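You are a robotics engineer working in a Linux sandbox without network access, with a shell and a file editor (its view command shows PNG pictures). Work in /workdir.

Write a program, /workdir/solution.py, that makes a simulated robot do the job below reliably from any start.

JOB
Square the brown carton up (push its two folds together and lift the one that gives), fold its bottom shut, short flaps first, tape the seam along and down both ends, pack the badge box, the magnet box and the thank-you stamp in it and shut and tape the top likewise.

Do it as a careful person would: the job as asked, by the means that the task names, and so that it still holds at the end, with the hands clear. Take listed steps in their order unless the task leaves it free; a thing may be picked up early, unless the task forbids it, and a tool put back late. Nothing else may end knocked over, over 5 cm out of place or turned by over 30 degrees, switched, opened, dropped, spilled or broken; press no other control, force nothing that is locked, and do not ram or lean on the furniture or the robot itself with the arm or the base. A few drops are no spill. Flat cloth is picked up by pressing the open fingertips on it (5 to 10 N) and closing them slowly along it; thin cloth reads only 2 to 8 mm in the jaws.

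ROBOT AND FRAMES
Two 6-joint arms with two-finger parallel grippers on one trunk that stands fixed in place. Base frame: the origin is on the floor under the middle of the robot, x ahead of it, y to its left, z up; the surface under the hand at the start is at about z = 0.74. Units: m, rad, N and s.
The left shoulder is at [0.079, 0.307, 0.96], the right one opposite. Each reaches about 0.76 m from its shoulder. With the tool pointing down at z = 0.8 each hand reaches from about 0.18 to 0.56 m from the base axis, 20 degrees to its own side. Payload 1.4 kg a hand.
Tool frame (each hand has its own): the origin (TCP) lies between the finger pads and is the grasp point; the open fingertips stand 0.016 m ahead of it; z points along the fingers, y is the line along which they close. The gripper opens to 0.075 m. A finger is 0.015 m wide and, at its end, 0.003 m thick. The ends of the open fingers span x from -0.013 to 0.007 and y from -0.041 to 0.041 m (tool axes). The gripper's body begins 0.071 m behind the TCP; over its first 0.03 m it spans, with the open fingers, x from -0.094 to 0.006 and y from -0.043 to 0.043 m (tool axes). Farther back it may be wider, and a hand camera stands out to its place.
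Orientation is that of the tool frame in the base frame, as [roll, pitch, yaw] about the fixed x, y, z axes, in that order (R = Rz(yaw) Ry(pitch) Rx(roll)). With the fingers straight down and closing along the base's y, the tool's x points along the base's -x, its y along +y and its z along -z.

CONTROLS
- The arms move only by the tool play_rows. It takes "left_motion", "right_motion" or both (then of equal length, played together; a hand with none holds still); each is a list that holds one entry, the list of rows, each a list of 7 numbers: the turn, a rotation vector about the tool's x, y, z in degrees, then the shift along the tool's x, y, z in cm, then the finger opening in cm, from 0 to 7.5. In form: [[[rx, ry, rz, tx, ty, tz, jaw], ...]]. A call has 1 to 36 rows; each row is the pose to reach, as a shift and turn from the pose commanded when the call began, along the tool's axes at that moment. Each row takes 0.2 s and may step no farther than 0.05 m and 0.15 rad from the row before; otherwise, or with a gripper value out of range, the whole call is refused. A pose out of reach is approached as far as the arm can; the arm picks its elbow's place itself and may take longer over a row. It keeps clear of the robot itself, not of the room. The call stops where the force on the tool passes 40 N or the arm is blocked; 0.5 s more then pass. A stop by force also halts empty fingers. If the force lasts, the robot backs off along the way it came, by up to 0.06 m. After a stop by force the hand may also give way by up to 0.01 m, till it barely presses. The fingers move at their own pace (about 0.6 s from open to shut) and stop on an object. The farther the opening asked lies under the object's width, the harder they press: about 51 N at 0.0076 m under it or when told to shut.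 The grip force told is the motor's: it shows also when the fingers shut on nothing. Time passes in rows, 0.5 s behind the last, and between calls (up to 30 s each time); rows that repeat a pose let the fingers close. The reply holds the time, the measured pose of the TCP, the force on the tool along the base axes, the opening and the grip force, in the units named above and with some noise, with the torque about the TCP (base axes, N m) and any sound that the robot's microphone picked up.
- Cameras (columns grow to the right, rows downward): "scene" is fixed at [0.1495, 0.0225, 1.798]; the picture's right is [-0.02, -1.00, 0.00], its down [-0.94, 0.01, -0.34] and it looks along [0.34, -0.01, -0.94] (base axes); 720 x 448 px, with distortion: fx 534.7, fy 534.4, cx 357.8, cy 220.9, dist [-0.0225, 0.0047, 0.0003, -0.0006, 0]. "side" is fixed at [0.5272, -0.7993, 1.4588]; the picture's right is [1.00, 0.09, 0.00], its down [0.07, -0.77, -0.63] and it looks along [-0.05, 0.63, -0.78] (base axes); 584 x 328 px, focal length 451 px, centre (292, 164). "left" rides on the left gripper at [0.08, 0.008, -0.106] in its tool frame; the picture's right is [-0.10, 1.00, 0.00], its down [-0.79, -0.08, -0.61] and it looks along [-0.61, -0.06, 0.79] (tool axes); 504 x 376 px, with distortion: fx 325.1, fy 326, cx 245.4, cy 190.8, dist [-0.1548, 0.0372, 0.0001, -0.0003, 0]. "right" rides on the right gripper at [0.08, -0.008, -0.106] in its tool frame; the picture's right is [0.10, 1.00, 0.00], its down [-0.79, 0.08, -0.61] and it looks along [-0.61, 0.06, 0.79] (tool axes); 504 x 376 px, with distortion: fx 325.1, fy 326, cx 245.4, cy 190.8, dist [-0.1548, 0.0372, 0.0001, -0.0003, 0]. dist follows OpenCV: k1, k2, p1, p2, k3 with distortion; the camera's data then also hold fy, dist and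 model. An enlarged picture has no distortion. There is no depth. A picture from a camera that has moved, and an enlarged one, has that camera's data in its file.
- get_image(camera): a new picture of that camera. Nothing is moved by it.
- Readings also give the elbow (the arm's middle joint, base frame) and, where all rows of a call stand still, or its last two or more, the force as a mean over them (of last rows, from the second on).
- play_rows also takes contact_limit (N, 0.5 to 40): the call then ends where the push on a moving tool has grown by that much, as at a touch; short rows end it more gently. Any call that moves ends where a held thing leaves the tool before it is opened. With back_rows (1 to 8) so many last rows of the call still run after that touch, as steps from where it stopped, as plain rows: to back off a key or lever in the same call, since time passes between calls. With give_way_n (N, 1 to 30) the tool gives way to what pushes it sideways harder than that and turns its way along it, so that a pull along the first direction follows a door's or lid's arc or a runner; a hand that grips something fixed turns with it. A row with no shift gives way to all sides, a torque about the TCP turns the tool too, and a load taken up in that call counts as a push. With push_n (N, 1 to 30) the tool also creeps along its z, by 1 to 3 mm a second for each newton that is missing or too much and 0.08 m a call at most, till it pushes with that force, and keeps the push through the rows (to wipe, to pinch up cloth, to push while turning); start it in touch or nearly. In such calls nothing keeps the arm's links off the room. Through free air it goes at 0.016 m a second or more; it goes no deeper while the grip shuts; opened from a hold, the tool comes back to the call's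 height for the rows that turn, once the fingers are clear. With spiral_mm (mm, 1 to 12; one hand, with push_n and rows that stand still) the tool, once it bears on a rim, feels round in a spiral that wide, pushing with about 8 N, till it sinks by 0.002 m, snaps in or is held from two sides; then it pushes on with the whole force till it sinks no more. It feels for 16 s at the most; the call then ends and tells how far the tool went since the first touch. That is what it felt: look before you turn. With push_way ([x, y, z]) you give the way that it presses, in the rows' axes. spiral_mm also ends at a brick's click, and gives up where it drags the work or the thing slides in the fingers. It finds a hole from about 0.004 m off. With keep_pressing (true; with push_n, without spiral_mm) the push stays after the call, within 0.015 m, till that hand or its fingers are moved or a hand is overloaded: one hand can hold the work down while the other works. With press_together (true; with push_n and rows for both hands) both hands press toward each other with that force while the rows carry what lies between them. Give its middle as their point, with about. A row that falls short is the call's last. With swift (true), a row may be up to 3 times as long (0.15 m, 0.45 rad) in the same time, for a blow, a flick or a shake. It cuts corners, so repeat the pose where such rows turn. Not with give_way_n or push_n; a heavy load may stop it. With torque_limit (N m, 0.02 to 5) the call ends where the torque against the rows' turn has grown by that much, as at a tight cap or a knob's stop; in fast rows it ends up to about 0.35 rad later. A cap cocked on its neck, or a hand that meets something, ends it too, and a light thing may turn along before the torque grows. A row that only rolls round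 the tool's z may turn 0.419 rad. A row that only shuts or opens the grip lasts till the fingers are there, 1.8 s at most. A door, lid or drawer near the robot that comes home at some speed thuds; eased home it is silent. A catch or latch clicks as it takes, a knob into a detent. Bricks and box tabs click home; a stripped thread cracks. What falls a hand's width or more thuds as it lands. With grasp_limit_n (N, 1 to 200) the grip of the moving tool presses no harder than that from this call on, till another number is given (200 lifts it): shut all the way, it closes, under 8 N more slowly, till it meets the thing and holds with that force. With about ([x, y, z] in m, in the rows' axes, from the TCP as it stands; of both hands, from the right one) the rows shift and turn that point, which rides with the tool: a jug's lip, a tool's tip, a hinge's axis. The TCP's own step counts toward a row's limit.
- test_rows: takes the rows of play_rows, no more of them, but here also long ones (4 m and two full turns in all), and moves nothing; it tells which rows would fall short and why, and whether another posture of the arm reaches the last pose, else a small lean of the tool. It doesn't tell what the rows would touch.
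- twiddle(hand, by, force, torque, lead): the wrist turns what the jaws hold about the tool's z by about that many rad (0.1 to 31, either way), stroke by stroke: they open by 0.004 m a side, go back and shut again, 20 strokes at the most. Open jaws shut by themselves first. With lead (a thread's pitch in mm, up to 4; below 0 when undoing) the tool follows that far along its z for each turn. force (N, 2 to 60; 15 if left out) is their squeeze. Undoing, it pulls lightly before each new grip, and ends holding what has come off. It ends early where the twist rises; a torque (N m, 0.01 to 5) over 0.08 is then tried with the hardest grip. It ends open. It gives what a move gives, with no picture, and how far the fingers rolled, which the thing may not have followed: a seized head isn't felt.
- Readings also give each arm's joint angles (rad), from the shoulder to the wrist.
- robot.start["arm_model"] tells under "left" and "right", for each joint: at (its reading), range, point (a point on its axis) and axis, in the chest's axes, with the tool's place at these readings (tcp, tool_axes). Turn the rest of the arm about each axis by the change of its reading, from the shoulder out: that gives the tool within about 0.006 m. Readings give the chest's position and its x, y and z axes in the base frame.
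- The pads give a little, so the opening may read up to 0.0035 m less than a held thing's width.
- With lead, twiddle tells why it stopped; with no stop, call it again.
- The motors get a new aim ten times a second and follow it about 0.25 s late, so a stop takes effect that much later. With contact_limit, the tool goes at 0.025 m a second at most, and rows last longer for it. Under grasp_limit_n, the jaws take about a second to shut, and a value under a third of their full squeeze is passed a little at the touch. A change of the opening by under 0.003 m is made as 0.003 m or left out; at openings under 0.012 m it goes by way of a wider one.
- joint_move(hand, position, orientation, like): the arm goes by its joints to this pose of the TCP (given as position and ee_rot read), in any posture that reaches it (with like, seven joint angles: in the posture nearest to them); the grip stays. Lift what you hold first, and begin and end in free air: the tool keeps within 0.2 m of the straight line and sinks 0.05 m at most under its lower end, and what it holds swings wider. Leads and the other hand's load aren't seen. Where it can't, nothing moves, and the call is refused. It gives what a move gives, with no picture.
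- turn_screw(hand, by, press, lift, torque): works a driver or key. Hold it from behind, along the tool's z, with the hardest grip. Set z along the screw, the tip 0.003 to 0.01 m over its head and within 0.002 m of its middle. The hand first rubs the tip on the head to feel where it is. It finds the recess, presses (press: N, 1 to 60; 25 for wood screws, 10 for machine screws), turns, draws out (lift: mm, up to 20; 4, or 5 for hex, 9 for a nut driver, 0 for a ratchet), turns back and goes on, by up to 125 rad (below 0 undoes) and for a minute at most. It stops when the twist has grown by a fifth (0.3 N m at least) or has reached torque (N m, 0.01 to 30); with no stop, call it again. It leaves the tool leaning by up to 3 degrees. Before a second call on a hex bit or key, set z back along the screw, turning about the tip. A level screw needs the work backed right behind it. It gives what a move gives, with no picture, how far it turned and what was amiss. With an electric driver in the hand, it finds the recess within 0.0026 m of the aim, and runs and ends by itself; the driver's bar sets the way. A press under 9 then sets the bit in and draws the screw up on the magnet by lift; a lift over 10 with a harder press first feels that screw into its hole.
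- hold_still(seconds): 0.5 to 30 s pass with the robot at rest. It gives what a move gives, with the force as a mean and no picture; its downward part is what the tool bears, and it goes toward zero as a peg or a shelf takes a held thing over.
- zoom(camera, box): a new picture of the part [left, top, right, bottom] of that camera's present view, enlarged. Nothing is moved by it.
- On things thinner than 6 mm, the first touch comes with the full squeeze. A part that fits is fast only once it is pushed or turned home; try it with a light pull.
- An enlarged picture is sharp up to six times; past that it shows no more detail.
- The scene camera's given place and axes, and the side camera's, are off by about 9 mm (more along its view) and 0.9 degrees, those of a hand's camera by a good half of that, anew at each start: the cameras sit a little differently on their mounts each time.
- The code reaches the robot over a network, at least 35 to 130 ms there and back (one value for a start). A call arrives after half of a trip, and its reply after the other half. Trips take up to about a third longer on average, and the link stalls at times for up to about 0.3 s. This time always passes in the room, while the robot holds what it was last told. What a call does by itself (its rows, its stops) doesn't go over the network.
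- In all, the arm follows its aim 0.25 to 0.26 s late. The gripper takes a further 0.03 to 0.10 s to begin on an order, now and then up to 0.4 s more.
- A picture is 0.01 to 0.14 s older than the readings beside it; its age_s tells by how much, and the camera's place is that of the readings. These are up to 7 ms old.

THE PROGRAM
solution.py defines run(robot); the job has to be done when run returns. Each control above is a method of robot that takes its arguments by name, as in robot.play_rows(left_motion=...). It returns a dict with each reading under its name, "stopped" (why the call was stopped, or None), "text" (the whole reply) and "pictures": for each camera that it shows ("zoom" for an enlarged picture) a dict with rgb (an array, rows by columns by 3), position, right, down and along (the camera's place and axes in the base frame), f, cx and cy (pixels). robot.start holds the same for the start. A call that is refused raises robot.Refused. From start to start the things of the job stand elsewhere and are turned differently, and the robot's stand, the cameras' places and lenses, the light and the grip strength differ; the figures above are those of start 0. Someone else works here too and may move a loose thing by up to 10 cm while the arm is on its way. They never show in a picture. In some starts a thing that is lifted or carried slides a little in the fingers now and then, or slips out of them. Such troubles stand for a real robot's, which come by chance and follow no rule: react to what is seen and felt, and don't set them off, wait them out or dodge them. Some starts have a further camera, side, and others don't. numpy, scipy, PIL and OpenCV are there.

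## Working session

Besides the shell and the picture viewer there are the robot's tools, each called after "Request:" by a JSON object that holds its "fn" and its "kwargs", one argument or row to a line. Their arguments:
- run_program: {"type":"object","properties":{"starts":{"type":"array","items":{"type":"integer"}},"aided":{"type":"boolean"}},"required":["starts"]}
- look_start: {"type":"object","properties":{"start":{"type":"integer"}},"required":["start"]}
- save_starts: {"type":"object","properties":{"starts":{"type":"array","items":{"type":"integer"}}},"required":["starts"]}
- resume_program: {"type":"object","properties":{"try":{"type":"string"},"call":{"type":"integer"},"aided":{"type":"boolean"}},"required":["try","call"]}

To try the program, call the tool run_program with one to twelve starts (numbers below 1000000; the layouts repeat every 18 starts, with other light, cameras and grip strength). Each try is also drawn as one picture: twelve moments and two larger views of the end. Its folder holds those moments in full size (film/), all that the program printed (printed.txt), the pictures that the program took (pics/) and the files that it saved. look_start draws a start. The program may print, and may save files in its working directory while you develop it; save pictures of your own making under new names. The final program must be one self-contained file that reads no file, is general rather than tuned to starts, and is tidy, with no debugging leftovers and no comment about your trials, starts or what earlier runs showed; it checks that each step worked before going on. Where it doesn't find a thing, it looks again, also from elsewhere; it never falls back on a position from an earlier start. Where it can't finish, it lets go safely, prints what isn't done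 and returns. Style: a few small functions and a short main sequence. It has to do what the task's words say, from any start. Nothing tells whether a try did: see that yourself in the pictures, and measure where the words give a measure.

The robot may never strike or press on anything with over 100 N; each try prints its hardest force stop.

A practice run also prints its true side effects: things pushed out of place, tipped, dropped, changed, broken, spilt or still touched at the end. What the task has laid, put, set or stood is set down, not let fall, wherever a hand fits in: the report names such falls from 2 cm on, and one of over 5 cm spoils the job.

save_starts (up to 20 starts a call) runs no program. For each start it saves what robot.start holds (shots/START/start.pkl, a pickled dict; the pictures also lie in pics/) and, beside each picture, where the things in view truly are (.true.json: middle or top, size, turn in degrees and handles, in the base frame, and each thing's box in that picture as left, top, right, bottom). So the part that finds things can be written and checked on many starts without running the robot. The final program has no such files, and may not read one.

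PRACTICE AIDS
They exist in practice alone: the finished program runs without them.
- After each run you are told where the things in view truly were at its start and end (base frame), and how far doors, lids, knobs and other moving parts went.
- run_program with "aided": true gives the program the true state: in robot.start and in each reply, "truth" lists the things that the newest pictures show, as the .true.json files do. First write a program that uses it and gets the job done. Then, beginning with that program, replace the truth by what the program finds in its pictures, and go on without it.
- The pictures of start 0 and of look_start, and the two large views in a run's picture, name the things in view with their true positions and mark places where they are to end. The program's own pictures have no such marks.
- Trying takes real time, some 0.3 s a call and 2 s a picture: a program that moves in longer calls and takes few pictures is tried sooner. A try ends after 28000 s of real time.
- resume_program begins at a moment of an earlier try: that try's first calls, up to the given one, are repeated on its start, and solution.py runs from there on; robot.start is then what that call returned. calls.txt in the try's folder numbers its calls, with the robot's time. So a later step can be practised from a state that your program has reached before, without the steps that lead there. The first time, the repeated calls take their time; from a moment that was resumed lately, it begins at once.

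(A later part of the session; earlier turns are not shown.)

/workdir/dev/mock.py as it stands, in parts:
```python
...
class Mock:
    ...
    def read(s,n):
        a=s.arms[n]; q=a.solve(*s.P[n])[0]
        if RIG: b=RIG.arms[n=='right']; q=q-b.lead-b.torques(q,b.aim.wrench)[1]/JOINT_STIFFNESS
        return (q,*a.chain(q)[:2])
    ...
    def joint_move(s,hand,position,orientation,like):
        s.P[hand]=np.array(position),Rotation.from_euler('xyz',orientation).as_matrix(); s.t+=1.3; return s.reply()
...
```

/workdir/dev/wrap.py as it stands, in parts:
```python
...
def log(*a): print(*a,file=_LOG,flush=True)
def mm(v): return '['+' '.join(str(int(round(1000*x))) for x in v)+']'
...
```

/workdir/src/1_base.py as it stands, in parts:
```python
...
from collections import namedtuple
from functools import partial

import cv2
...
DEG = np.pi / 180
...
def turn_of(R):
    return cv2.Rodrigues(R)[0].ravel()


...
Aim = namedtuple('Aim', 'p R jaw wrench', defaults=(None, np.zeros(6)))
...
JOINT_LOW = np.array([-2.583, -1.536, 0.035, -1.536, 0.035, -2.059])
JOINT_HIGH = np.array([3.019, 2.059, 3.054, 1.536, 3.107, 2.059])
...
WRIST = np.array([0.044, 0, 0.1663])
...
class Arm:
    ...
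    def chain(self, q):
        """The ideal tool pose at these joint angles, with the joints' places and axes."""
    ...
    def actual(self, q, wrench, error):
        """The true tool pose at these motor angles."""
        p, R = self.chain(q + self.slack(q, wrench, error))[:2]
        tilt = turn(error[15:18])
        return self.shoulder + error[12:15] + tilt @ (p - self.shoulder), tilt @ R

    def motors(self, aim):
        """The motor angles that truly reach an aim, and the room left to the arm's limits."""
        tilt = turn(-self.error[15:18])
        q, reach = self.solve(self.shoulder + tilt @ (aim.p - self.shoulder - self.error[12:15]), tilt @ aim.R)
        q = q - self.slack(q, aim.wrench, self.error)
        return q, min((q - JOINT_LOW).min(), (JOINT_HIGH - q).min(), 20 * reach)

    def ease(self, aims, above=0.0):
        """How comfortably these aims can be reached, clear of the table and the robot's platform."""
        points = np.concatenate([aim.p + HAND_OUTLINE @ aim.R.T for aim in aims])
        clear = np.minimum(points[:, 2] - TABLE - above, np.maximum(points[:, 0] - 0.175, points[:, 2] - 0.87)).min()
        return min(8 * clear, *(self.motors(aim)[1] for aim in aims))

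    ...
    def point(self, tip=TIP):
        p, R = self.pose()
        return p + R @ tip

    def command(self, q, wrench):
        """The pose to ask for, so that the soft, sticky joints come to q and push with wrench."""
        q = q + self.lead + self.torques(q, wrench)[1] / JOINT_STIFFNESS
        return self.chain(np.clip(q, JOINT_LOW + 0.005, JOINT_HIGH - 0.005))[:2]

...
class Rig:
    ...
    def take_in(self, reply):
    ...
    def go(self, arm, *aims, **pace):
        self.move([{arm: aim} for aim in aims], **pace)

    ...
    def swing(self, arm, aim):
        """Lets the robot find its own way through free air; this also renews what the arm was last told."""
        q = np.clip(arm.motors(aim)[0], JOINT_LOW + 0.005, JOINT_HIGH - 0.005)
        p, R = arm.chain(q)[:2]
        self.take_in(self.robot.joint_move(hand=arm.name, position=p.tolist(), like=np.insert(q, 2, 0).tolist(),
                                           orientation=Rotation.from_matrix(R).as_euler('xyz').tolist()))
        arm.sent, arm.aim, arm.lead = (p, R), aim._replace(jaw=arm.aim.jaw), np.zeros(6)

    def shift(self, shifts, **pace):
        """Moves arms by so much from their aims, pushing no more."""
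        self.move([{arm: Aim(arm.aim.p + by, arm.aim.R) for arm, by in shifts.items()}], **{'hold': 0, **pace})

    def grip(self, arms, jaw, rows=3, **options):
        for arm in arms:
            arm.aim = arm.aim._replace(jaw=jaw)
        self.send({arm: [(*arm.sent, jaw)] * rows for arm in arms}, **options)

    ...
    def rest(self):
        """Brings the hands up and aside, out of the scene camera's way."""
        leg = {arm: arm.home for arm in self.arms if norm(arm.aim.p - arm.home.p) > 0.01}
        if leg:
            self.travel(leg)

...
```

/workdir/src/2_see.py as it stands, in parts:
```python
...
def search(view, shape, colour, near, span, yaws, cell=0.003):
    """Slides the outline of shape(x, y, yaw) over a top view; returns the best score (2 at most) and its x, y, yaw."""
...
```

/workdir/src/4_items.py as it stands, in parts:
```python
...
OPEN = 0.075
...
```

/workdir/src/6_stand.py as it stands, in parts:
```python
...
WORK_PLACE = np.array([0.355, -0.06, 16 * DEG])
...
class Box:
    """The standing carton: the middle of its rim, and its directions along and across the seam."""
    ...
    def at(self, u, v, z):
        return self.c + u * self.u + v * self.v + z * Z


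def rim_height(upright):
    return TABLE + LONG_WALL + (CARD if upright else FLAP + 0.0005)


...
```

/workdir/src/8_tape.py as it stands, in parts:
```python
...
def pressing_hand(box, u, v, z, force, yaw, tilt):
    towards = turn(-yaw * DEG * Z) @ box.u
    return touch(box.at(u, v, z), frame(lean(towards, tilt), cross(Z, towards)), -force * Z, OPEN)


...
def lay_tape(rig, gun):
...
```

```bash
cd /workdir && cat src/8_tape.py src/9_main.py dev/wrap.py mk.py; cat /tmp/t.py; cat l.sh tl.sh
```

```text
# ---- the tape gun

ROLLER = np.array([0.1415, -0.051, 0.003])
GUN_GRIP = np.array([-0.05, -0.017, 0]), frame(lean(X, 35), Y)
GUN_PARTS = np.array([cuboid([-0.09, -0.017, 0], np.eye(3), (0.127, 0.021, 0.028))]
                     + [cuboid([0.034, 0.008, 0.002], turn(angle * DEG * Z), (0.106, 0.014, 0.048))
                        for angle in range(0, 180, 15)])


def lying_gun(x, y, yaw):
    return [x, y, TABLE + 0.029] + GUN_PARTS @ turn(yaw * Z).T


def spot_gun(view, near=np.array([0.42, -0.5]), span=0.3):
    return spot(view, lying_gun, 'brown or teal', near, span, np.arange(-90, 91, 6) * DEG)


class Gun:
    """The tape gun in the right hand: its place and turn there, and where it belongs on the table."""

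    def __init__(self, rig):
        self.rig, self.arm = rig, rig.right
        self.p, self.R = -GUN_GRIP[0] @ GUN_GRIP[1], GUN_GRIP[1].T
        self.place = reach_for(rig, 'tape gun', self.arm, spot_gun, self.plan)[1]
        rig.grip([self.arm], 0, rows=4, grasp_limit_n=200)
        check(0.015 < self.arm.gap < 0.03, 'the tape gun is not in the fingers')
        self.arm.weight, self.arm.weight_at = 5.0, self.p + self.R @ (0.008 * X)

    def plan(self, place):
        grasp = self.lying(place)
        return self.arm, (Aim(grasp.p - 0.1 * grasp.R[:, 2], grasp.R, OPEN), grasp)

    def lying(self, place, height=0.0):
        return touch(on_table(place, 0.029 + height), turn(place[2] * Z) @ self.R.T, tip=self.p)

    def roller(self):
        return self.arm.point(self.p + self.R @ ROLLER)

    def over(self, box, u, z, slope, force=ZERO, v=0.0):
        """The aim that has the roller at u and z by the seam, with the handle raised by slope towards the robot."""
        R = turn((box.place[2] - 0.7 * np.clip(u, -0.1, 0.122)) * Z) @ turn(slope * DEG * Y) @ turn(90 * DEG * X)
        return touch(box.at(u, v, z), R @ self.R.T, force, tip=self.p + self.R @ ROLLER)

    def measure(self):
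        """Finds how the gun has come to sit in the fingers."""
        p, R = self.arm.pose()

        def held(*x):
            turned = turn(self.R @ x[3:]) @ self.R
            return self.p + self.R @ (GUN_GRIP[0] + x[:3]) - turned @ GUN_GRIP[0], turned

        def shape(*x):
            return p + (held(*x)[0] + GUN_PARTS @ held(*x)[1].T) @ R.T

        found = fit([self.rig.overview(p, 0.45)], shape, 'brown or teal', np.zeros(6),
                    [0.015, 0.002, 0.005, 0.02, 0.08, 0.01], (0.025, 0.02, 0.012, 0.006, 0.004, 0.003), gap=0.005)
        note('held', np.round(found.x * ([1000] * 3 + [1 / DEG] * 3), 1), round(found.seen, 2), round(found.matched, 2))  #dev
        check(self.arm.gap > 0.015 and found.seen > 0.2 and found.matched > 0.6, 'the tape gun has slipped')
        self.p, self.R = held(*found.x)

    def put_back(self):
        self.rig.travel({self.arm: self.lying(self.place, 0.15)})
        self.rig.go(self.arm, self.lying(self.place, 0.03), step=0.02)
        self.rig.go(self.arm, self.lying(self.place, 0.002), step=0.007)
        self.arm.weight = 0.0
        self.rig.go(self.arm, self.lying(self.place), rows=2)
        let_go(self.rig, self.arm, 0.05)
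        self.rig.places['tape gun'] = self.place


# ---- taping

END, TOP, DEPTH = 0.125, 0.012, -0.058
FAR, UP, NEAR = 0, 90, 180


def pressing_hand(box, u, v, z, force, yaw, tilt):
    towards = turn(-yaw * DEG * Z) @ box.u
    return touch(box.at(u, v, z), frame(lean(towards, tilt), cross(Z, towards)), -force * Z, OPEN)


def hold_flaps(rig, box):
    """Presses both long flaps shut with the left hand's open fingers, one on each."""
    arm, hand = rig.left, partial(pressing_hand, box, -0.05, 0)
    rig.travel({arm: hand(0.09, 0, 15, 30)})
    rig.go(arm, hand(0.05, 0, 15, 30), step=0.015)
    rig.go(arm, hand(0.032, 3, 15, 32), hand(0.018, 9, 30, 40), hand(0.006, 14, 58, 55), step=0.007, swing=0.07, hold=0)
    rig.go(arm, hand(0.006, 21, 58, 55), rows=2, hold=2)
    check(-0.012 < arm.point()[2] - box.c[2] < 0.02, 'the long flaps do not go down')


def hook_far_wall(rig, box):
    """Puts the left hand's open fingers behind the far wall's upper edge."""
    def plan(yaw, tilt):
        R, flank = frame(lean(turn(-yaw * DEG * Z) @ box.u, tilt), box.v), np.array([0.005, 0, -0.008])
        return [touch(box.at(u, 0, z), R, ZERO, OPEN, flank) for u, z in ((0.135, 0.06), (0.13, 0.002), (0.117, 0.002))]

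    above, *down = rig.left.easiest(plan(yaw, tilt) for tilt in range(25, 50, 5) for yaw in (20, 35, 50))
    rig.travel({rig.left: above})
    rig.go(rig.left, *down, step=0.015)


class Taping:
    """Guides the gun's roller round the carton."""

    def __init__(self, rig, gun, box):
        self.rig, self.gun, self.box = rig, gun, box
        self.drag, self.miss, self.brace = np.zeros(2), ZERO, ZERO

    def roll(self, u, z, slope, face, force):
        """Rolls on to u and z, pressing on a face; the left hand braces the carton against that."""
        rig, box = self.rig, self.box
        normal = np.cos(face * DEG) * box.u + np.sin(face * DEG) * Z
        ways = np.array([cross(normal, box.v), box.v])
        for _ in range(3):
            leg = {rig.right: self.gun.over(box, u, z, slope, self.drag @ ways - force * normal)}
            if self.brace.any():
                leg[rig.left] = self.hand._replace(wrench=self.hand.wrench + np.r_[force * self.brace, ZERO])
            rig.move([leg], step=0.006, swing=0.05, rows=2)
            check(rig.right.gap > 0.015, 'the tape gun has slipped')
            self.miss = box.at(u, 0, z) - self.gun.roller()
            self.drag = np.clip(self.drag + 50 * ways @ self.miss, -2.5, 2.5)
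            note('gun', self.gun, box, round(1000 * u), round(1000 * z), force, np.round(self.drag, 1))  #dev
            if ways[0] @ self.miss < 0.007 and abs(ways[1] @ self.miss) < 0.007:
                break

    def feel(self, way):
        """Takes the face that the roller bears on to be where it is felt."""
        self.box.c = self.box.c - (self.miss @ way) * way

    def far_wall(self):
        rig, gun, box = self.rig, self.gun, self.box
        self.hand, self.brace = rig.left.aim, 0.45 * box.u
        rig.go(gun.arm, gun.over(box, 0.15, 0.05, 68), gun.over(box, 0.147, DEPTH, 80), step=0.02, swing=0.07)
        rig.settle([gun.arm])
        for u, force in ((END + 0.008, 0), (END, 2), (END, 4.5)):
            self.roll(u, DEPTH, 80, FAR, force)
        self.drag[0] += 0.7
        for z, slope in ((-0.045, 79), (-0.033, 76), (-0.021, 72), (-0.01, 67)):
            self.roll(END, z, slope, FAR, 4.5)
        self.feel(box.u)
        self.roll(END, -0.002, 63, FAR, 1.5)
        self.brace = ZERO
        self.roll(END, 0.018, 58, FAR, 0)
        self.drag[0] = 0.5
        self.roll(0.106, 0.017, 54, UP, 0)
        self.roll(0.103, TOP, 54, UP, 3.5)

    def seam(self, start, end):
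        for u in np.linspace(start, end, 1 + int((start - end) / 0.013)):
            self.roll(u, TOP, np.interp(u, [0, 0.06], [47, 53]), UP, 7)
        self.feel(Z)

    def near_wall(self):
        rig, box = self.rig, self.box
        hook_far_wall(rig, box)
        self.roll(-0.107, TOP, 46, UP, 2)
        for _ in range(4):
            self.roll(-0.133, TOP, 44, UP, 0)
            self.drag[0] = 0
            self.roll(-0.134, -0.013, 42, NEAR, 0)
            if self.miss[2] > -0.012:
                break
            box.c, self.drag[0] = box.c - 0.012 * box.u, 0
        self.hand, self.brace = rig.left.aim, -0.9 * (box.u + 0.5 * Z)
        for z, force in ((-0.013, 2.5), (-0.013, 6), (-0.025, 6), (-0.037, 6), (-0.048, 6), (DEPTH, 6)):
            self.roll(-END, z, 42, NEAR, force)
        self.feel(box.u)

    def cut(self):
        """Tips the gun until the blade cuts, and takes it away."""
        rig, gun, box = self.rig, self.gun, self.box
        rig.heard.clear()
        for slope in (50, 58, 64, 70, 76):
            self.roll(-END, DEPTH, slope, NEAR, 5)
            if 'snap' in ' '.join(rig.heard):
                break
        rig.move([{rig.left: Aim(rig.left.aim.p + 0.012 * box.u, rig.left.aim.R),
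                   gun.arm: gun.over(box, -0.14, DEPTH, slope)}], step=0.006, rows=3, hold=0)
        rig.move([{rig.left: Aim(rig.left.aim.p + 0.06 * Z, rig.left.aim.R),
                   gun.arm: gun.over(box, -0.145, 0.04, 60)}], step=0.02, hold=0)


def lay_tape(rig, gun):
    rig.go(gun.arm, gun.lying(gun.place, 0.03), gun.lying(gun.place, 0.15), step=0.02, hold=0)
    box = find_box(rig)
    hold_flaps(rig, box)
    box = follow_box(rig, box)
    rig.travel({gun.arm: gun.over(box, 0.09, 0.08, 55, v=-0.1)}, hold=2)
    gun.measure()
    taping = Taping(rig, gun, box)
    taping.far_wall()
    taping.seam(0.1, 0.06)
    rig.flaps[2:] = 90, 90
    rig.go(rig.left, pressing_hand(box, -0.05, 0, 0.028, 0, 58, 55), rows=3, hold=0)
    rig.go(rig.left, pressing_hand(box, -0.04, 0.1, 0.035, 0, 70, 55), pressing_hand(box, 0.05, 0.22, 0.09, 0, 50, 40), hold=0)
    taping.box = follow_box(rig, taping.box)
    taping.seam(0.047, -0.1)
    taping.box = follow_box(rig, taping.box)
    taping.near_wall()
    taping.cut()
    rig.rest()


def tape(rig):
    gun = Gun(rig)
    try:
        lay_tape(rig, gun)
    finally:
        gun.put_back()

# ---- the job

def back_off(rig):
    """Lets go, and brings both hands up and aside."""
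    for action in (lambda: rig.grip(rig.arms, OPEN, grasp_limit_n=200),
                   lambda: rig.shift({arm: max(0.03, 0.95 - arm.aim.p[2]) * Z for arm in rig.arms}),
                   lambda: rig.swing(rig.left, rig.left.home), lambda: rig.swing(rig.right, rig.right.home)):
        try:
            action()
        except (Trouble, rig.robot.Refused):
            continue


def attempt(rig, step, tries=3):
    for _ in range(tries):
        try:
            step(rig)
            return True
        except (Trouble, rig.robot.Refused) as trouble:
            print(f'{step.__name__}: {trouble}')
            note('TROUBLE', step.__name__, trouble)  #dev
            back_off(rig)
    return False


STEPS = 'calibrate clear_table centre_flat square stand'.split()

import pickle,inspect,traceback,sys
np.set_printoptions(precision=3,suppress=True,linewidth=220)
_LOG=open('log.txt','w'); D=dict(n=0,T={},gauge=np.zeros(3),gp=np.zeros(3),pics=[],notes=[],t=0); RIG=None
def log(*a): print(*a,file=_LOG,flush=True)
def mm(v): return '['+' '.join(str(int(round(1000*x))) for x in v)+']'
def ii(v): return '['+' '.join(str(int(round(x))) for x in v)+']'
def mine(p): return D['gp']+[*D['gauge'][:2],0]+turn(D['gauge'][2]*Z)@(np.array(p)-D['gp'])
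def true_flat(T):
    P=[];Q=[]
    for k,q in(('c',(-0.075,0)),('c back wall',(0.075,0)),('c back top flap',(0.075,0.0888)),('c back bottom flap',(0.075,-0.0888)),('c front top flap',(-0.075,0.0888)),('c front bottom flap',(-0.075,-0.0888))):
        if k in T: P.append(T[k]['centre'][:2]); Q.append((q[1],-q[0]))
    P=np.array(P);Q=np.array(Q); zp=(P-P.mean(0))@[1,1j]; zq=(Q-Q.mean(0))@[1,1j]; yaw=np.angle((zp*zq.conj()).sum())
    return np.array((*(P.mean(0)-turn(yaw*Z)[:2,:2]@Q.mean(0)),yaw))
def true_box(T=None):
    T=T or D['T']; H2=np.array(T['c right wall']['pivot']); H4=np.array(T['c left wall']['pivot']); a=-unit(T['c left wall']['axis']); u=unit(next(T[k]['axis'] for k in('c front top flap','c back top flap','c front bottom flap','c back bottom flap','zz') if k in T or k=='zz')); G=turn(D['gauge'][2]*Z)
    return mine((H2+H4)/2),G@a,G@u
def box_line():
    T=D['T']
    try:
        C,a,u=true_box(); f=lambda e:'/'.join(str(int(round(T[f'c {w} {e} flap']['now']))) if f'c {w} {e} flap' in T else '?' for w in('left','right','front','back'))
        return f"C{mm(C)} el{np.degrees(np.arcsin(a[2])):.0f} az{wrap(np.arctan2(u[1],u[0]),np.pi)/DEG:.0f} W{T['c left wall']['now']:.0f} B{f('bottom')} T{f('top')}"
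    except KeyError: return ''
class Proxy:
    def __init__(s,robot): s.r=robot; s.Refused=robot.Refused; s.start=robot.start; s.see(robot.start)
    def see(s,r):
        D['fresh']={t['name'].replace('brown carton','c').strip():t for t in r.get('truth',[])}; D['T'].update(D['fresh']); D['t']=r.get('time',D['t'])
    def __getattr__(s,name):
        def call(**k):
            r=getattr(s.r,name)(**k); D['n']+=1; s.see(r); D['r']=r
            who=[f.function for f in inspect.stack(0)[1:9] if f.function not in('send','move','go','travel','grip','shift','swing','settle','look','overview','attempt','f','run','<lambda>','<module>')]; D['who']=who[0] if who else ''
            if name in('get_image','zoom'): log(f"#{D['n']} pic {k['camera']} {D['who']}")
            else: D['pending']=name
            return r
        return call
_take=Rig.take_in
def take_in(s,r):
    _take(s,r)
    if D.pop('pending',None) and s.left.aim:
        t=f"#{D['n']} {D['t']:.0f}s {D['who']}"
        for a in s.arms:
            if norm(a.aim.p-a.home.p)>0.01:
                p,R=a.pose(); t+=f" |{a.name[0]}{mm(a.point())} e{mm(p-a.aim.p)}{norm(turn_of(R.T@a.aim.R))/DEG:.0f}d F{ii(r[a.name+'_ft_force'])} g{a.gap*1000:.0f}"
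        log(t,box_line(),*[f'{k}:{v}' for k,v in r.items() if k=='heard' or k=='stopped' and v or 'reach' in k or 'leant' in k])
Rig.take_in=take_in
def _wrap_view(fn):
    def f(s,*a,**k):
        v=fn(s,*a,**k); D['pics'].append(dict(n=D['n'],p=v.p,R=v.R,table=v.table,T=dict(D['T']),fresh=list(D['fresh']),who=D['who'],arms=[x.pose() for x in s.arms],gauge=(D['gauge'],D['gp']))); return v
    return f
Rig.look=_wrap_view(Rig.look); Rig.overview=_wrap_view(Rig.overview)
def gun_true(gun):
    from scipy.optimize import least_squares
    G=D['T']['teal tape gun']; c=np.array(G['centre']); Gz=turn(D['gauge'][2]*Z); R0=Gz.T@gun.arm.pose()[1]@gun.R
    def res(w):
        R=turn(w)@R0; return np.r_[(R@[-0.0935,-0.017,0]-np.array(G['handles'][0])+c)/0.0005,wrap(np.arctan2(R[1,0],R[0,0])/DEG-G['yaw'],180)/0.3,(np.arccos(R[2,2])/DEG-G['tilt'])/0.3,w/0.3]
    return mine(c),Gz@turn(least_squares(res,np.zeros(3)).x)@R0
def true_rim():
    C,a,u=true_box(); u=unit(u*[1,1,0]); u=u*np.sign(u[0]); return C+a*np.sign(a[2])*LONG_WALL/2,np.array([u,cross(Z,u),Z])
def note(kind,*a,**k):
    T=D['T']
    try:
        if not T: log('  '+kind,*[x for x in a if not isinstance(x,Fit)])
        elif kind=='cal':
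            F=a[0]; log('  cal seen %.2f matched %.2f'%(F.seen,F.matched),'z',np.round(F.x[9:]/np.r_[ARM_DOUBT,ARM_DOUBT],1).tolist().__repr__().replace(', ',' '))
            tf=true_flat(T); D['gauge']=F.x[:3]-tf; D['gp']=np.r_[tf[:2],0]; log('  gauge',np.round(D['gauge']*[1000,1000,1/DEG],1))
        elif kind=='item' and a[1] is not None: t=T[a[0].replace('tape','teal tape')]; log('  item',a[0],mm(a[1][:2]),'err',mm(a[1][:2]-mine(t['centre'])[:2]),round(wrap((a[1][2]-D['gauge'][2])/DEG-t['yaw'],180)))
        elif kind=='flat': tf=true_flat(T); log('  flat',np.round(a[0]*[1000,1000,1/DEG],1),'err',mm(a[0][:2]-mine([*tf[:2],0])[:2]),round(wrap(a[0][2]-D['gauge'][2]-tf[2])/DEG,1))
        elif kind=='lying': log('  lying',np.round(a[0]*[1000,1000,1/DEG,1/DEG],1),round(a[1],2),a[2],'true',box_line())
        elif kind=='gun':
            gun,box=a[:2]; c,R=gun_true(gun); p,Rt=gun.arm.pose(); Rg=Rt@gun.R; C,A=true_rim(); P=c+R@ROLLER
            log('  gun',*a[2:],'in hand',mm(Rg.T@(c+R@GUN_GRIP[0]-p-Rt@gun.p-Rg@GUN_GRIP[0])),np.round(turn_of(Rg.T@R)/DEG,1),'roller true',mm(A@(P-C)),'read',mm(np.array([box.u,box.v,Z])@(gun.roller()-box.c)),'al',round(np.arcsin(-R[2,0])/DEG))
        elif kind=='box': log('  box',mm(a[0][:2]),ii(a[0][2:]/DEG),round(a[1],2),round(a[2],2),'true',box_line())
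        else: log('  '+kind,*a)
    except KeyError: log('  '+kind,*a)
def run(robot):
    global RIG
    P=Proxy(robot); first=0
    if 'RESUME' in globals():
        d,state,name=pickle.loads(RESUME); D.update(d); D['pics']=[]; rig=Rig.__new__(Rig); rig.robot=P; rig.left,rig.right=rig.arms=Arm('left',1),Arm('right',-1)
        for a,st in zip(rig.arms,state.pop('arms')): a.__dict__.update(st); a.aim=Aim(*a.aim)
        v=View.__new__(View); v.__dict__.update(state.pop('scene')); v.warm=np.zeros(v.warm); rig.scene=v; rig.upright=False; rig.flaps=[95,95,0,0] if name=='fold_long_flaps' else [0,0,0,0]; rig.__dict__.update(state); first=STEPS.index(name) if name in STEPS else 0
    else: rig=Rig(P)
    RIG=rig; snaps={}
    def snap(name):
        st={k:v for k,v in rig.__dict__.items() if k not in('robot','left','right','arms','scene','heard')}; st['heard']=[]
        st['arms']=[{**{k:v for k,v in a.__dict__.items() if k!='home'},'aim':tuple(a.aim)} for a in rig.arms]
        st['scene']={**{k:getattr(rig.scene,k) for k in('K','p','R','given','table','arm')},'warm':rig.scene.warm.shape}
        snaps[name]=(D['n'],pickle.dumps(({k:D[k] for k in('n','T','gauge','gp','t')},st,name))); pickle.dump(snaps,open('snaps.pkl','wb')); pickle.dump(D['pics'],open('pics.pkl','wb'))
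    try:
        for name in STEPS[first:]:
            snap(name); log(f"== {name} #{D['n']} {D['t']:.0f}s",box_line())
            if not attempt(rig,globals()[name],globals().get('TRIES',3)): log('== FAILED',name); break
        else: snap('end'); log(f"== end #{D['n']} {D['t']:.0f}s",box_line())
    except Exception: log('== CRASH',traceback.format_exc())
    pickle.dump(D['pics'],open('pics.pkl','wb'))
#!/usr/bin/env python3
# mk.py [-r RUN[_startN] STEP] [-s "steps"] [-t tries] [extra files]
import sys,glob,pickle,os,argparse
a=argparse.ArgumentParser(); a.add_argument('-r',nargs=2); a.add_argument('-s'); a.add_argument('-u'); a.add_argument('-t',type=int); a.add_argument('files',nargs='*'); a=a.parse_args()
src=''.join(open(f).read() for f in sorted(glob.glob('src/*.py'))+['dev/wrap.py']+a.files)
if a.s: src+='\nSTEPS=%r\n'%a.s.split()
if a.u: src+='\nSTEPS=STEPS[:STEPS.index(%r)+1]\n'%a.u
if a.t: src+='\nTRIES=%d\n'%a.t
if a.r:
    r,*st=a.r[0].split(':'); d=glob.glob('runs/%03d_start%s'%(int(r),st[0] if st else '*'))[0]; n,b=pickle.load(open(d+'/snaps.pkl','rb'))[a.r[1]]; src+='\nRESUME=%r\n'%b; print(os.path.basename(d),'call',n)
compile(src,'s','exec'); open('solution.py','w').write(src)
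def side(rig):
    try: rig.robot.get_image(camera='side')
    except Exception: pass
def peek(rig):
    find_box(rig); side(rig)
n=$(ls runs | cut -d_ -f1 | sort -n | tail -1)
for d in runs/${n}_*; do if [ $d/log.txt -nt solution.py ]; then echo $d; grep -v "${2:-^zzz}" $d/log.txt | tail -${1:-80} | cut -c1-210; else echo "old $d"; fi; done
# tape log: merges heard sounds into gun lines
n=$(ls runs | cut -d_ -f1 | sort -n | tail -1)
for d in runs/${n}_start${1:-*}; do echo $d; awk '/ roll \|/{h=""; if(match($0,/heard.*/)) h=substr($0,RSTART+6); if(match($0,/stopped.*/)) h=h substr($0,RSTART); match($0,/C\[.*T[-0-9\/?]*/); c=substr($0,RSTART,RLENGTH); sub(/ el.* az/," az",c); sub(/ W.*T/," T",c); n=$1; next} /^  gun/{sub(/in hand.*roller /,""); print n,$0,c,h; next} /pic |rest|set_down|bring_to|crease_long|put_back|let_go/{next} {print}' $d/log.txt | cut -c1-200; done
```

```bash
cd /workdir && ls runs | tail -5; grep -n "reach" runs/068_start5/log.txt | cut -c1-900; cat runs/068_start5/printed.txt | cut -c1-700 | tail; tail -30 runs/068_start5/log.txt | cut -c1-250
```

```text
064_start5
065_start5
066_start5
067_start5
068_start5
4:#237 386s reach_for |r[452 -688 837] e[-15 17 -1]2d F[-1 2 1] g75 C[358 -63 866] el-90 az16 W87 B97/96/46/46 T0/0/1/1
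5:#238 pic right reach_for
7:#239 389s reach_for |r[498 -681 758] e[-15 13 3]0d F[-1 0 1] g75 C[358 -63 866] el-90 az16 W87 B97/96/46/46 T0/0/1/1
16:#247 406s hold_flaps |l[306 -78 921] e[-4 2 -1]1d F[0 0 20] g75 C[358 -61 866] el-90 az16 W87 B97/96/90/90 T0/0/3/0 left hand out of reach, approached as far as the arm can:row 2 (row 2: the arm would meet the robot's body; short by 0.016 m and 0.052 rad)
23:  TROUBLE tape left hand out of reach, approached as far as the arm can
tape: left hand out of reach, approached as far as the arm can
== tape #234 379s C[358 -63 866] el-90 az16 W87 B97/96/46/46 T0/0/1/1
#235 382s rest C[358 -63 866] el-90 az16 W87 B97/96/46/46 T0/0/1/1
#236 pic scene views_around
#237 386s reach_for |r[452 -688 837] e[-15 17 -1]2d F[-1 2 1] g75 C[358 -63 866] el-90 az16 W87 B97/96/46/46 T0/0/1/1
#238 pic right reach_for
  item tape gun [546 -664] err [-5 -3] 1
#239 389s reach_for |r[498 -681 758] e[-15 13 3]0d F[-1 0 1] g75 C[358 -63 866] el-90 az16 W87 B97/96/46/46 T0/0/1/1
#240 390s __init__ |r[501 -686 760] e[-12 8 4]2d F[-1 0 1] g22 C[358 -63 866] el-90 az16 W87 B97/96/46/46 T0/0/1/1
#241 393s lay_tape |r[482 -660 889] e[-32 34 -16]1d F[3 -4 -2] g22 C[358 -63 866] el-90 az16 W87 B97/96/46/46 T0/0/1/1
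#242 396s rest C[358 -63 866] el-90 az16 W87 B97/96/46/46 T0/0/1/1
#243 pic scene find_box
  box [358 -65] [16 88 1 95 95 43 46] 0.84 0.97 true C[358 -63 866] el-90 az16 W87 B97/96/46/46 T0/0/1/1
#244 400s hold_flaps |l[305 -81 1004] e[-5 -2 -2]1d F[-1 4 -3] g75 C[358 -63 866] el-90 az16 W87 B97/96/46/46 T0/0/1/1
#245 402s hold_flaps |l[306 -79 964] e[-4 0 -3]1d F[2 -3 0] g75 C[358 -63 866] el-90 az16 W87 B97/96/46/46 T0/0/1/1
#246 406s hold_flaps |l[307 -76 926] e[-2 2 3]1d F[0 -1 14] g75 C[358 -61 866] el-90 az16 W87 B97/96/90/90 T0/0/3/0
#247 406s hold_flaps |l[306 -78 921] e[-4 2 -1]1d F[0 0 20] g75 C[358 -61 866] el-90 az16 W87 B97/96/90/90 T0/0/3/0 left hand out of reach, approached as far as the arm can:row 2 (row 2: the arm would meet the robot's body; short by 0.016 m and 0.052
#248 409s put_back |l[302 -71 909] e[1 1 0]0d F[0 0 20] g75 |r[472 -657 886] e[-41 37 -19]2d F[-1 2 -6] g22 C[358 -61 866] el-90 az16 W87 B97/96/90/90 T0/0/3/0
#249 411s put_back |l[302 -71 909] e[1 1 0]0d F[0 -1 19] g75 |r[498 -681 790] e[-16 13 4]1d F[-1 1 -3] g22 C[358 -61 866] el-90 az16 W87 B97/96/90/90 T0/0/3/0
#250 413s put_back |l[302 -71 909] e[1 1 0]0d F[0 0 20] g75 |r[500 -685 768] e[-13 9 10]1d F[0 2 -3] g22 C[358 -61 866] el-90 az16 W87 B97/96/90/90 T0/0/3/0
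#251 414s put_back |l[302 -71 909] e[1 1 0]0d F[-1 -1 20] g75 |r[500 -685 759] e[-14 9 4]1d F[-1 1 1] g22 C[358 -61 866] el-90 az16 W87 B97/96/90/90 T0/0/3/0
#252 416s let_go |l[303 -71 909] e[1 1 0]0d F[0 0 20] g75 |r[499 -684 759] e[-14 10 3]1d F[0 -1 0] g50 C[358 -61 866] el-90 az16 W87 B97/96/90/90 T0/0/3/0
#253 418s let_go |l[303 -71 909] e[1 1 0]0d F[0 0 19] g75 |r[493 -674 837] e[-20 20 1]1d F[2 -1 1] g50 C[358 -61 866] el-90 az16 W87 B97/96/90/90 T0/0/3/0
  TROUBLE tape left hand out of reach, approached as far as the arm can
#254 419s back_off |l[303 -71 909] e[1 1 0]0d F[0 0 19] g75 |r[492 -672 835] e[-22 22 -1]1d F[1 -3 -1] g75 C[358 -61 866] el-90 az16 W87 B97/96/90/90 T0/0/3/0
#255 421s back_off |l[297 -62 918] e[-4 9 -21]6d F[-1 0 17] g75 |r[475 -654 912] e[-39 40 -25]1d F[3 -3 0] g75 C[358 -61 866] el-90 az16 W87 B97/96/87/90 T0/0/3/0
#256 422s back_off |l[291 385 1039] e[-8 448 104]52d F[-1 -1 -2] g75 |r[474 -653 914] e[-40 41 -23]1d F[2 -2 0] g75 C[462 227 866] el-90 az1 W88 B96/96/53/53 T0/0/1/0
#257 424s back_off |r[283 -377 1046] e[-228 320 110]21d F[1 -2 2] g75 C[462 227 866] el-90 az1 W88 B96/96/53/53 T0/0/1/0
== FAILED tape
```

```bash
cd /workdir && cat > /tmp/p.py <<'EOF'
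def probe(rig,arm,aims):
    rows=[]; p0,R0=arm.sent; keep=arm.lead; arm.lead=np.zeros(6)
    for aim in aims:
        p,R=arm.command(arm.motors(aim)[0],aim.wrench); rows.append(np.r_[turn_of(R0.T@R)/DEG,100*R0.T@(p-p0),7.5].tolist())
    arm.lead=keep
    r=rig.robot.r.test_rows(**{arm.name+'_motion':[rows]}); return r['text']
def holds(rig):
    import re
    first=True
    for up in (False,True):
      for dx in (0,0.02):
        box=Box(WORK_PLACE+[dx,0,0],rim_height(up))
        for yaw,tilt in ((58,55),(58,45),(45,50),(70,55),(45,55),(70,45)):
            out=[]
            for f in (10,14,17,20,24):
                a=pressing_hand(box,-0.05,0,0.006,f,yaw,tilt)
                t=probe(rig,rig.left,[pressing_hand(box,-0.05,0,0.09,0,15,30),pressing_hand(box,-0.05,0,0.018,9,30,40),a])
                if first: log(t); first=False
                m=re.search(r'row 3[^;]*; short by ([0-9.]+) m and ([0-9.]+)',t)
                out.append('ok' if 'short by' not in t else (m.group(1) if m else '?')+('B' if 'body' in t else 'L'))
            log(up,dx,yaw,tilt,out,round(rig.left.ease([a]),2))
EOF
./mk.py -r 66 tape -s "holds" -t 1 /tmp/p.py
```

```text
066_start5 call 234
```

Request:
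{"fn": "resume_program", "kwargs": {
  "try": "066_start5",
  "call": 234,
  "aided": true
}}

```text
start 5: the program ran to its end; ended at 396 s after 120 calls; force stops 0; side effects: none; picture: runs/069_start5/film.png
truly, at the start (base frame, m): badge box middle [0.568, 0.063, 0.755], turned -179.0 degrees; brown carton inside top [0.39, -0.209, 0.818], turned -117.0 degrees; magnet box middle [0.428, 0.013, 0.757], turned 23.0 degrees; thank-you stamp middle [0.595, -0.097, 0.752], turned -149.0 degrees; brown carton back wall middle [0.362, -0.363, 0.751], turned to 178.0 degrees (shut 90.0, open 0.0); brown carton back bottom flap middle [0.283, -0.323, 0.751], turned to 0.0 degrees (shut 90.0, open 0.0); brown carton right wall middle [0.346, -0.395, 0.744], turned to 2.0 degrees (shut 90.0, open 0.0); brown carton right bottom flap middle [0.27, -0.356, 0.744], turned to -0.0 degrees (shut 90.0, open 0.0); brown carton back top flap middle [0.441, -0.403, 0.751], turned to 0.0 degrees (shut 90.0, open 0.0); brown carton right top flap middle [0.421, -0.433, 0.744], turned to -0.0 degrees (shut 90.0, open 0.0); brown carton front bottom flap middle [0.35, -0.189, 0.742], turned to 0.0 degrees (shut 90.0, open 0.0); brown carton left wall middle [0.446, -0.198, 0.748], turned to 2.0 degrees (shut 90.0, open 0.0); brown carton left bottom flap middle [0.37, -0.16, 0.748], turned to 0.0 degrees (shut 90.0, open 0.0); brown carton front top flap middle [0.509, -0.27, 0.742], turned to 0.0 degrees (shut 90.0, open 0.0); brown carton left top flap middle [0.521, -0.237, 0.748], turned to 0.0 degrees (shut 90.0, open 0.0); teal tape gun middle [0.556, -0.662, 0.769], turned 19.0 degrees
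truly, at the end (base frame, m): brown carton middle [0.345, 0.01, 0.866], turned -164.0 degrees; badge box middle [0.388, 0.323, 0.755], turned 180.0 degrees; brown carton inside top [0.366, -0.063, 0.911], turned -164.0 degrees; magnet box middle [0.283, 0.323, 0.757], turned 12.0 degrees; thank-you stamp middle [0.487, 0.32, 0.752], turned -179.0 degrees; brown carton back bottom flap middle [0.373, -0.113, 0.944], turned to 45.6 degrees (shut 90.0, open 0.0); brown carton front bottom flap middle [0.352, -0.016, 0.944], turned to 45.6 degrees (shut 90.0, open 0.0); brown carton back wall middle [0.381, -0.139, 0.866], turned to 92.6 degrees (shut 90.0, open 0.0); brown carton front top flap middle [0.345, 0.01, 0.778], turned to 1.4 degrees (shut 90.0, open 0.0); brown carton left bottom flap middle [0.433, -0.042, 0.909], turned to 96.6 degrees (shut 90.0, open 0.0); brown carton right bottom flap middle [0.292, -0.086, 0.909], turned to 95.7 degrees (shut 90.0, open 0.0); brown carton right wall middle [0.255, -0.095, 0.866], turned to 87.4 degrees (shut 90.0, open 0.0); brown carton left wall middle [0.47, -0.033, 0.866], turned to 87.4 degrees (shut 90.0, open 0.0); brown carton right top flap middle [0.255, -0.095, 0.782], turned to 0.0 degrees (shut 90.0, open 0.0); brown carton left top flap middle [0.47, -0.033, 0.782], turned to -0.0 degrees (shut 90.0, open 0.0); brown carton back top flap middle [0.381, -0.138, 0.778], turned to 1.2 degrees (shut 90.0, open 0.0)
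truly, parts that move: brown carton back wall turns from 90 (shut) to 0 (open) degrees: 178 at the start, 92.6 to 178 on the way, 92.6 at the end; brown carton back bottom flap turns from 90 (shut) to 0 (open) degrees: 0 at the start, 0 to 45.6 on the way, 45.6 at the end; brown carton right wall turns from 90 (shut) to 0 (open) degrees: 2 at the start, 2 to 87.4 on the way, 87.4 at the end; brown carton right bottom flap turns from 90 (shut) to 0 (open) degrees: -0 at the start, -0 to 95.7 on the way, 95.7 at the end; brown carton back top flap turns from 90 (shut) to 0 (open) degrees: 0 at the start, 0 to 1.2 on the way, 1.2 at the end; brown carton right top flap turns from 90 (shut) to 0 (open) degrees: -0 at the start, -0 to -0 on the way, 0 at the end; brown carton front bottom flap turns from 90 (shut) to 0 (open) degrees: 0 at the start, 0 to 45.6 on the way, 45.6 at the end; brown carton left wall turns from 90 (shut) to 0 (open) degrees: 2 at the start, 2 to 87.4 on the way, 87.4 at the end
```

```bash
cd /workdir && ./l.sh 60
```

```text
runs/069_start5
== holds #234 379s C[358 -63 866] el-90 az16 W87 B97/96/46/46 T0/0/1/1
left hand would fall short: row 1 (row 1: the arm would meet the other arm; short by 0.005 m and 0.035 rad; another posture of the arm reaches the last pose)
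False 0 58 55 ['?L', '?L', '?L', '?L', '?L'] 0.32
False 0 58 45 ['?L', '?L', '?L', '?L', '?L'] 0.54
False 0 45 50 ['?L', '?L', '?L', '?L', '?L'] 0.43
False 0 70 55 ['?L', '?L', '?L', '?L', '?L'] 0.32
False 0 45 55 ['?L', '?L', '?L', '?L', '?L'] 0.32
False 0 70 45 ['?L', '?L', '?L', '?L', '?L'] 0.54
False 0.02 58 55 ['?L', '?L', '?L', '?L', '?L'] 0.32
False 0.02 58 45 ['?L', '?L', '?L', '?L', '?L'] 0.54
False 0.02 45 50 ['?L', '?L', '?L', '?L', '?L'] 0.43
False 0.02 70 55 ['?L', '?L', '?L', '?L', '?L'] 0.48
False 0.02 45 55 ['?L', '?L', '?L', '?L', '?L'] 0.32
False 0.02 70 45 ['?L', '?L', '?L', '?L', '?L'] 0.54
True 0 58 55 ['0.029B', '0.054B', '0.072B', '0.088B', '0.109B'] 0.12
True 0 58 45 ['0.004B', '0.02B', '0.03B', '0.039B', '0.047B'] 0.12
True 0 45 50 ['0.016B', '0.035B', '0.05B', '0.064B', '0.08B'] -0.05
True 0 70 55 ['0.031B', '0.057B', '0.076B', '0.092B', '0.111B'] 0.32
True 0 45 55 ['0.024B', '0.046B', '0.063B', '0.079B', '0.099B'] -0.05
True 0 70 45 ['ok', 'ok', '0.03B', '0.037B', '0.043B'] 0.32
True 0.02 58 55 ['?L', '?L', '?L', '?L', '?L'] 0.28
True 0.02 58 45 ['?L', '?L', '?L', '?L', '?L'] 0.28
True 0.02 45 50 ['?L', '?L', '?L', '?L', '?L'] 0.11
True 0.02 70 55 ['?L', '?L', '?L', '?L', '?L'] 0.48
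True 0.02 45 55 ['?L', '?L', '?L', '?L', '?L'] 0.11
True 0.02 70 45 ['?L', '?L', '?L', '?L', '?L'] 0.48
== end #234 379s C[358 -63 866] el-90 az16 W87 B97/96/46/46 T0/0/1/1
```

```bash
cd /workdir && cat > /tmp/p.py <<'EOF'
def probe(rig,arm,aims):
    rows=[]; p0,R0=arm.sent; keep=arm.lead; arm.lead=np.zeros(6)
    for aim in aims:
        p,R=arm.command(arm.motors(aim)[0],aim.wrench); rows.append(np.r_[turn_of(R0.T@R)/DEG,100*R0.T@(p-p0),7.5].tolist())
    arm.lead=keep
    r=rig.robot.r.test_rows(**{arm.name+'_motion':[rows]}); return r['text'],p,R
def holds(rig):
    import re
    rig.rest(); data=[]
    for up in (False,True):
      for dx in ((0,) if not up else (0,0.03,0.06)):
        box=Box(WORK_PLACE+[dx,0,0],rim_height(up))
        for yaw,tilt in ((58,55),(58,45),(70,55),(70,45),(85,55),(85,45),(100,45)):
            out=[]
            for f in (10,14,17,20):
                a=pressing_hand(box,-0.05,0,0.006,f,yaw,tilt)
                t,p,R=probe(rig,rig.left,[pressing_hand(box,-0.05,0,0.09,0,yaw,tilt),a])
                m=re.search(r'row 2[^;]*; short by ([0-9.]+) m and ([0-9.]+)',t)
                out.append('ok' if 'short by' not in t else (m.group(1) if m else '?')+('B' if 'body' in t else 'L')); data.append((p,R,t))
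            log(up,dx,yaw,tilt,out,round(rig.left.ease([a]),2),mm(p),mm(p-R@WRIST))
    pickle.dump(data,open('probe.pkl','wb'))
EOF
./mk.py -r 66 tape -s "holds" -t 1 /tmp/p.py
```

```text
066_start5 call 234
```

Request:
{"fn": "resume_program", "kwargs": {
  "try": "066_start5",
  "call": 234,
  "aided": true
}}

```text
start 5: the program ran to its end; ended at 399 s after 113 calls; force stops 0; side effects: none; picture: runs/070_start5/film.png
truly, at the start (base frame, m): badge box middle [0.568, 0.063, 0.755], turned -179.0 degrees; brown carton inside top [0.39, -0.209, 0.818], turned -117.0 degrees; magnet box middle [0.428, 0.013, 0.757], turned 23.0 degrees; thank-you stamp middle [0.595, -0.097, 0.752], turned -149.0 degrees; brown carton back wall middle [0.362, -0.363, 0.751], turned to 178.0 degrees (shut 90.0, open 0.0); brown carton back bottom flap middle [0.283, -0.323, 0.751], turned to 0.0 degrees (shut 90.0, open 0.0); brown carton right wall middle [0.346, -0.395, 0.744], turned to 2.0 degrees (shut 90.0, open 0.0); brown carton right bottom flap middle [0.27, -0.356, 0.744], turned to -0.0 degrees (shut 90.0, open 0.0); brown carton back top flap middle [0.441, -0.403, 0.751], turned to 0.0 degrees (shut 90.0, open 0.0); brown carton right top flap middle [0.421, -0.433, 0.744], turned to -0.0 degrees (shut 90.0, open 0.0); brown carton front bottom flap middle [0.35, -0.189, 0.742], turned to 0.0 degrees (shut 90.0, open 0.0); brown carton left wall middle [0.446, -0.198, 0.748], turned to 2.0 degrees (shut 90.0, open 0.0); brown carton left bottom flap middle [0.37, -0.16, 0.748], turned to 0.0 degrees (shut 90.0, open 0.0); brown carton front top flap middle [0.509, -0.27, 0.742], turned to 0.0 degrees (shut 90.0, open 0.0);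 brown carton left top flap middle [0.521, -0.237, 0.748], turned to 0.0 degrees (shut 90.0, open 0.0); teal tape gun middle [0.556, -0.662, 0.769], turned 19.0 degrees
truly, at the end (base frame, m): brown carton middle [0.345, 0.01, 0.866], turned -164.0 degrees; badge box middle [0.388, 0.323, 0.755], turned 180.0 degrees; brown carton inside top [0.366, -0.063, 0.911], turned -164.0 degrees; magnet box middle [0.283, 0.323, 0.757], turned 12.0 degrees; thank-you stamp middle [0.487, 0.32, 0.752], turned -179.0 degrees; brown carton back bottom flap middle [0.373, -0.113, 0.944], turned to 45.6 degrees (shut 90.0, open 0.0); brown carton back wall middle [0.381, -0.139, 0.866], turned to 92.6 degrees (shut 90.0, open 0.0); brown carton right bottom flap middle [0.292, -0.086, 0.909], turned to 95.7 degrees (shut 90.0, open 0.0); brown carton right wall middle [0.255, -0.095, 0.866], turned to 87.4 degrees (shut 90.0, open 0.0); brown carton back top flap middle [0.381, -0.138, 0.778], turned to 1.2 degrees (shut 90.0, open 0.0); brown carton front bottom flap middle [0.352, -0.016, 0.944], turned to 45.6 degrees (shut 90.0, open 0.0); brown carton left bottom flap middle [0.433, -0.042, 0.909], turned to 96.6 degrees (shut 90.0, open 0.0); brown carton right top flap middle [0.255, -0.095, 0.782], turned to 0.0 degrees (shut 90.0, open 0.0); brown carton left wall middle [0.47, -0.033, 0.866], turned to 87.4 degrees (shut 90.0, open 0.0)
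truly, parts that move: brown carton back wall turns from 90 (shut) to 0 (open) degrees: 178 at the start, 92.6 to 178 on the way, 92.6 at the end; brown carton back bottom flap turns from 90 (shut) to 0 (open) degrees: 0 at the start, 0 to 45.6 on the way, 45.6 at the end; brown carton right wall turns from 90 (shut) to 0 (open) degrees: 2 at the start, 2 to 87.4 on the way, 87.4 at the end; brown carton right bottom flap turns from 90 (shut) to 0 (open) degrees: -0 at the start, -0 to 95.7 on the way, 95.7 at the end; brown carton back top flap turns from 90 (shut) to 0 (open) degrees: 0 at the start, 0 to 1.2 on the way, 1.2 at the end; brown carton right top flap turns from 90 (shut) to 0 (open) degrees: -0 at the start, -0 to -0 on the way, 0 at the end; brown carton front bottom flap turns from 90 (shut) to 0 (open) degrees: 0 at the start, 0 to 45.6 on the way, 45.6 at the end; brown carton left wall turns from 90 (shut) to 0 (open) degrees: 2 at the start, 2 to 87.4 on the way, 87.4 at the end
```

```bash
cd /workdir && ./l.sh 60
```

```text
runs/070_start5
== holds #234 379s C[358 -63 866] el-90 az16 W87 B97/96/46/46 T0/0/1/1
#235 382s rest C[358 -63 866] el-90 az16 W87 B97/96/46/46 T0/0/1/1
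False 0 58 55 ['ok', 'ok', 'ok', 'ok'] 0.32 [231 29 822] [194 34 990]
False 0 58 45 ['ok', 'ok', 'ok', 'ok'] 0.54 [237 15 841] [216 10 1012]
False 0 70 55 ['ok', 'ok', 'ok', 'ok'] 0.32 [229 36 818] [210 51 989]
False 0 70 45 ['ok', 'ok', 'ok', 'ok'] 0.54 [237 21 839] [230 23 1011]
False 0 85 55 ['ok', 'ok', 'ok', 'ok'] 0.6 [232 33 820] [236 64 989]
False 0 85 45 ['ok', 'ok', 'ok', 'ok'] 0.61 [242 21 839] [251 34 1011]
False 0 100 45 ['ok', 'ok', 'ok', 'ok'] 0.88 [253 14 844] [276 37 1012]
True 0 58 55 ['0.048B', '0.065B', '0.076B', '0.083B'] 0.12 [227 36 758] [188 43 926]
True 0 58 45 ['ok', '0.014B', '0.019B', '0.023B'] 0.12 [232 23 775] [210 19 946]
True 0 70 55 ['ok', '0.011B', '0.058B', '0.074B'] 0.32 [224 42 755] [204 60 925]
True 0 70 45 ['ok', 'ok', 'ok', '0.011B'] 0.32 [232 29 773] [223 32 945]
True 0 85 55 ['ok', 'ok', 'ok', '0.011B'] 0.52 [226 39 756] [230 72 925]
True 0 85 45 ['ok', 'ok', 'ok', 'ok'] 0.55 [236 28 774] [244 43 945]
True 0 100 45 ['ok', 'ok', 'ok', 'ok'] 0.66 [246 21 777] [269 45 946]
True 0.03 58 55 ['ok', 'ok', '0.047B', '0.076B'] 0.36 [249 35 753] [215 42 922]
True 0.03 58 45 ['ok', 'ok', 'ok', '0.013B'] 0.36 [255 22 771] [238 18 942]
True 0.03 70 55 ['ok', 'ok', 'ok', 'ok'] 0.56 [247 39 750] [231 58 921]
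True 0.03 70 45 ['ok', 'ok', 'ok', 'ok'] 0.56 [256 26 769] [251 31 941]
True 0.03 85 55 ['ok', 'ok', 'ok', 'ok'] 0.76 [251 34 753] [258 70 921]
True 0.03 85 45 ['ok', 'ok', 'ok', 'ok'] 0.79 [261 24 770] [272 41 941]
True 0.03 100 45 ['ok', 'ok', 'ok', 'ok'] 0.9 [273 17 774] [298 43 942]
True 0.06 58 55 ['ok', 'ok', 'ok', 'ok'] 0.6 [271 33 748] [242 40 917]
True 0.06 58 45 ['ok', 'ok', 'ok', 'ok'] 0.6 [279 20 766] [266 17 937]
True 0.06 70 55 ['ok', 'ok', 'ok', 'ok'] 0.79 [270 35 746] [259 56 916]
True 0.06 70 45 ['ok', 'ok', 'ok', 'ok'] 0.8 [281 23 765] [279 29 936]
True 0.06 85 55 ['ok', 'ok', 'ok', 'ok'] 0.79 [277 30 749] [286 68 917]
True 0.06 85 45 ['ok', 'ok', 'ok', 'ok'] 1.01 [287 21 766] [301 39 937]
True 0.06 100 45 ['ok', 'ok', 'ok', 'ok'] 1.01 [301 14 770] [327 41 938]
== end #235 382s C[358 -63 866] el-90 az16 W87 B97/96/46/46 T0/0/1/1
```

```bash
cd /workdir && python3 - <<'EOF'
import re
def sub(f,a,b):
    s=open(f).read(); assert s.count(a)==1,(f,a,s.count(a)); open(f,'w').write(s.replace(a,b))
sub('src/1_base.py','''        q = np.clip(arm.motors(aim)[0], JOINT_LOW + 0.005, JOINT_HIGH - 0.005)
        p, R = arm.chain(q)[:2]
        self.take_in(self.robot.joint_move(hand=arm.name, position=p.tolist(), like=np.insert(q, 2, 0).tolist(),
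                                           orientation=Rotation.from_matrix(R).as_euler('xyz').tolist()))
        arm.sent, arm.aim, arm.lead = (p, R), aim._replace(jaw=arm.aim.jaw), np.zeros(6)
''','''        q, arm.lead = arm.motors(aim)[0], np.zeros(6)
        p, R = arm.command(q, aim.wrench)
        reply = self.robot.joint_move(hand=arm.name, position=p.tolist(), like=np.insert(q, 2, 0).tolist(),
                                      orientation=Rotation.from_matrix(R).as_euler('xyz').tolist())
        arm.sent, arm.aim = (p, R), aim._replace(jaw=arm.aim.jaw)
        self.take_in(reply)

    def withdraw(self):
        """Stops pushing, and lifts both hands clear of whatever they were at."""
        for arm in self.arms:
            for back, up in ((0, 0), (0.025, 0.02), (0, max(0.02, 0.98 - arm.point()[2]))):
                p, R = arm.actual(arm.read, np.zeros(6), arm.error)
                with suppress(self.robot.Refused):
                    self.swing(arm, Aim(p - back * R[:, 2] + up * Z, R))
''')
sub('src/1_base.py','from functools import partial\n','from contextlib import suppress\nfrom functools import partial\n')
sub('src/9_main.py','''    for action in (lambda: rig.grip(rig.arms, OPEN, grasp_limit_n=200),
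                   lambda: rig.shift({arm: max(0.03, 0.95 - arm.aim.p[2]) * Z for arm in rig.arms}),
                   lambda: rig.swing(rig.left, rig.left.home), lambda: rig.swing(rig.right, rig.right.home)):
        try:
            action()
        except (Trouble, rig.robot.Refused):
            continue
''','''    with suppress(Trouble, rig.robot.Refused):
        rig.grip(rig.arms, OPEN, grasp_limit_n=200)
    rig.withdraw()
    for arm in rig.arms:
        with suppress(rig.robot.Refused):
            rig.swing(arm, arm.home)
''')
sub('src/8_tape.py','''        lay_tape(rig, gun)
    finally:
''','''        lay_tape(rig, gun)
    except (Trouble, rig.robot.Refused):
        rig.withdraw()
        raise
    finally:
''')
sub('src/8_tape.py','''hand(0.006, 14, 58, 55), step=0.007, swing=0.07, hold=0)
    rig.go(arm, hand(0.006, 21, 58, 55), rows=2, hold=2)''','''hand(0.006, 14, 66, 52), step=0.007, swing=0.07, hold=0)
    rig.go(arm, hand(0.006, 19, 66, 52), rows=2, hold=2)''')
sub('src/8_tape.py','pressing_hand(box, -0.05, 0, 0.028, 0, 58, 55)','pressing_hand(box, -0.05, 0, 0.028, 0, 66, 52)')
EOF
./mk.py -r 66 tape -s "tape peek" -t 1 /tmp/t.py
```

```text
066_start5 call 234
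```

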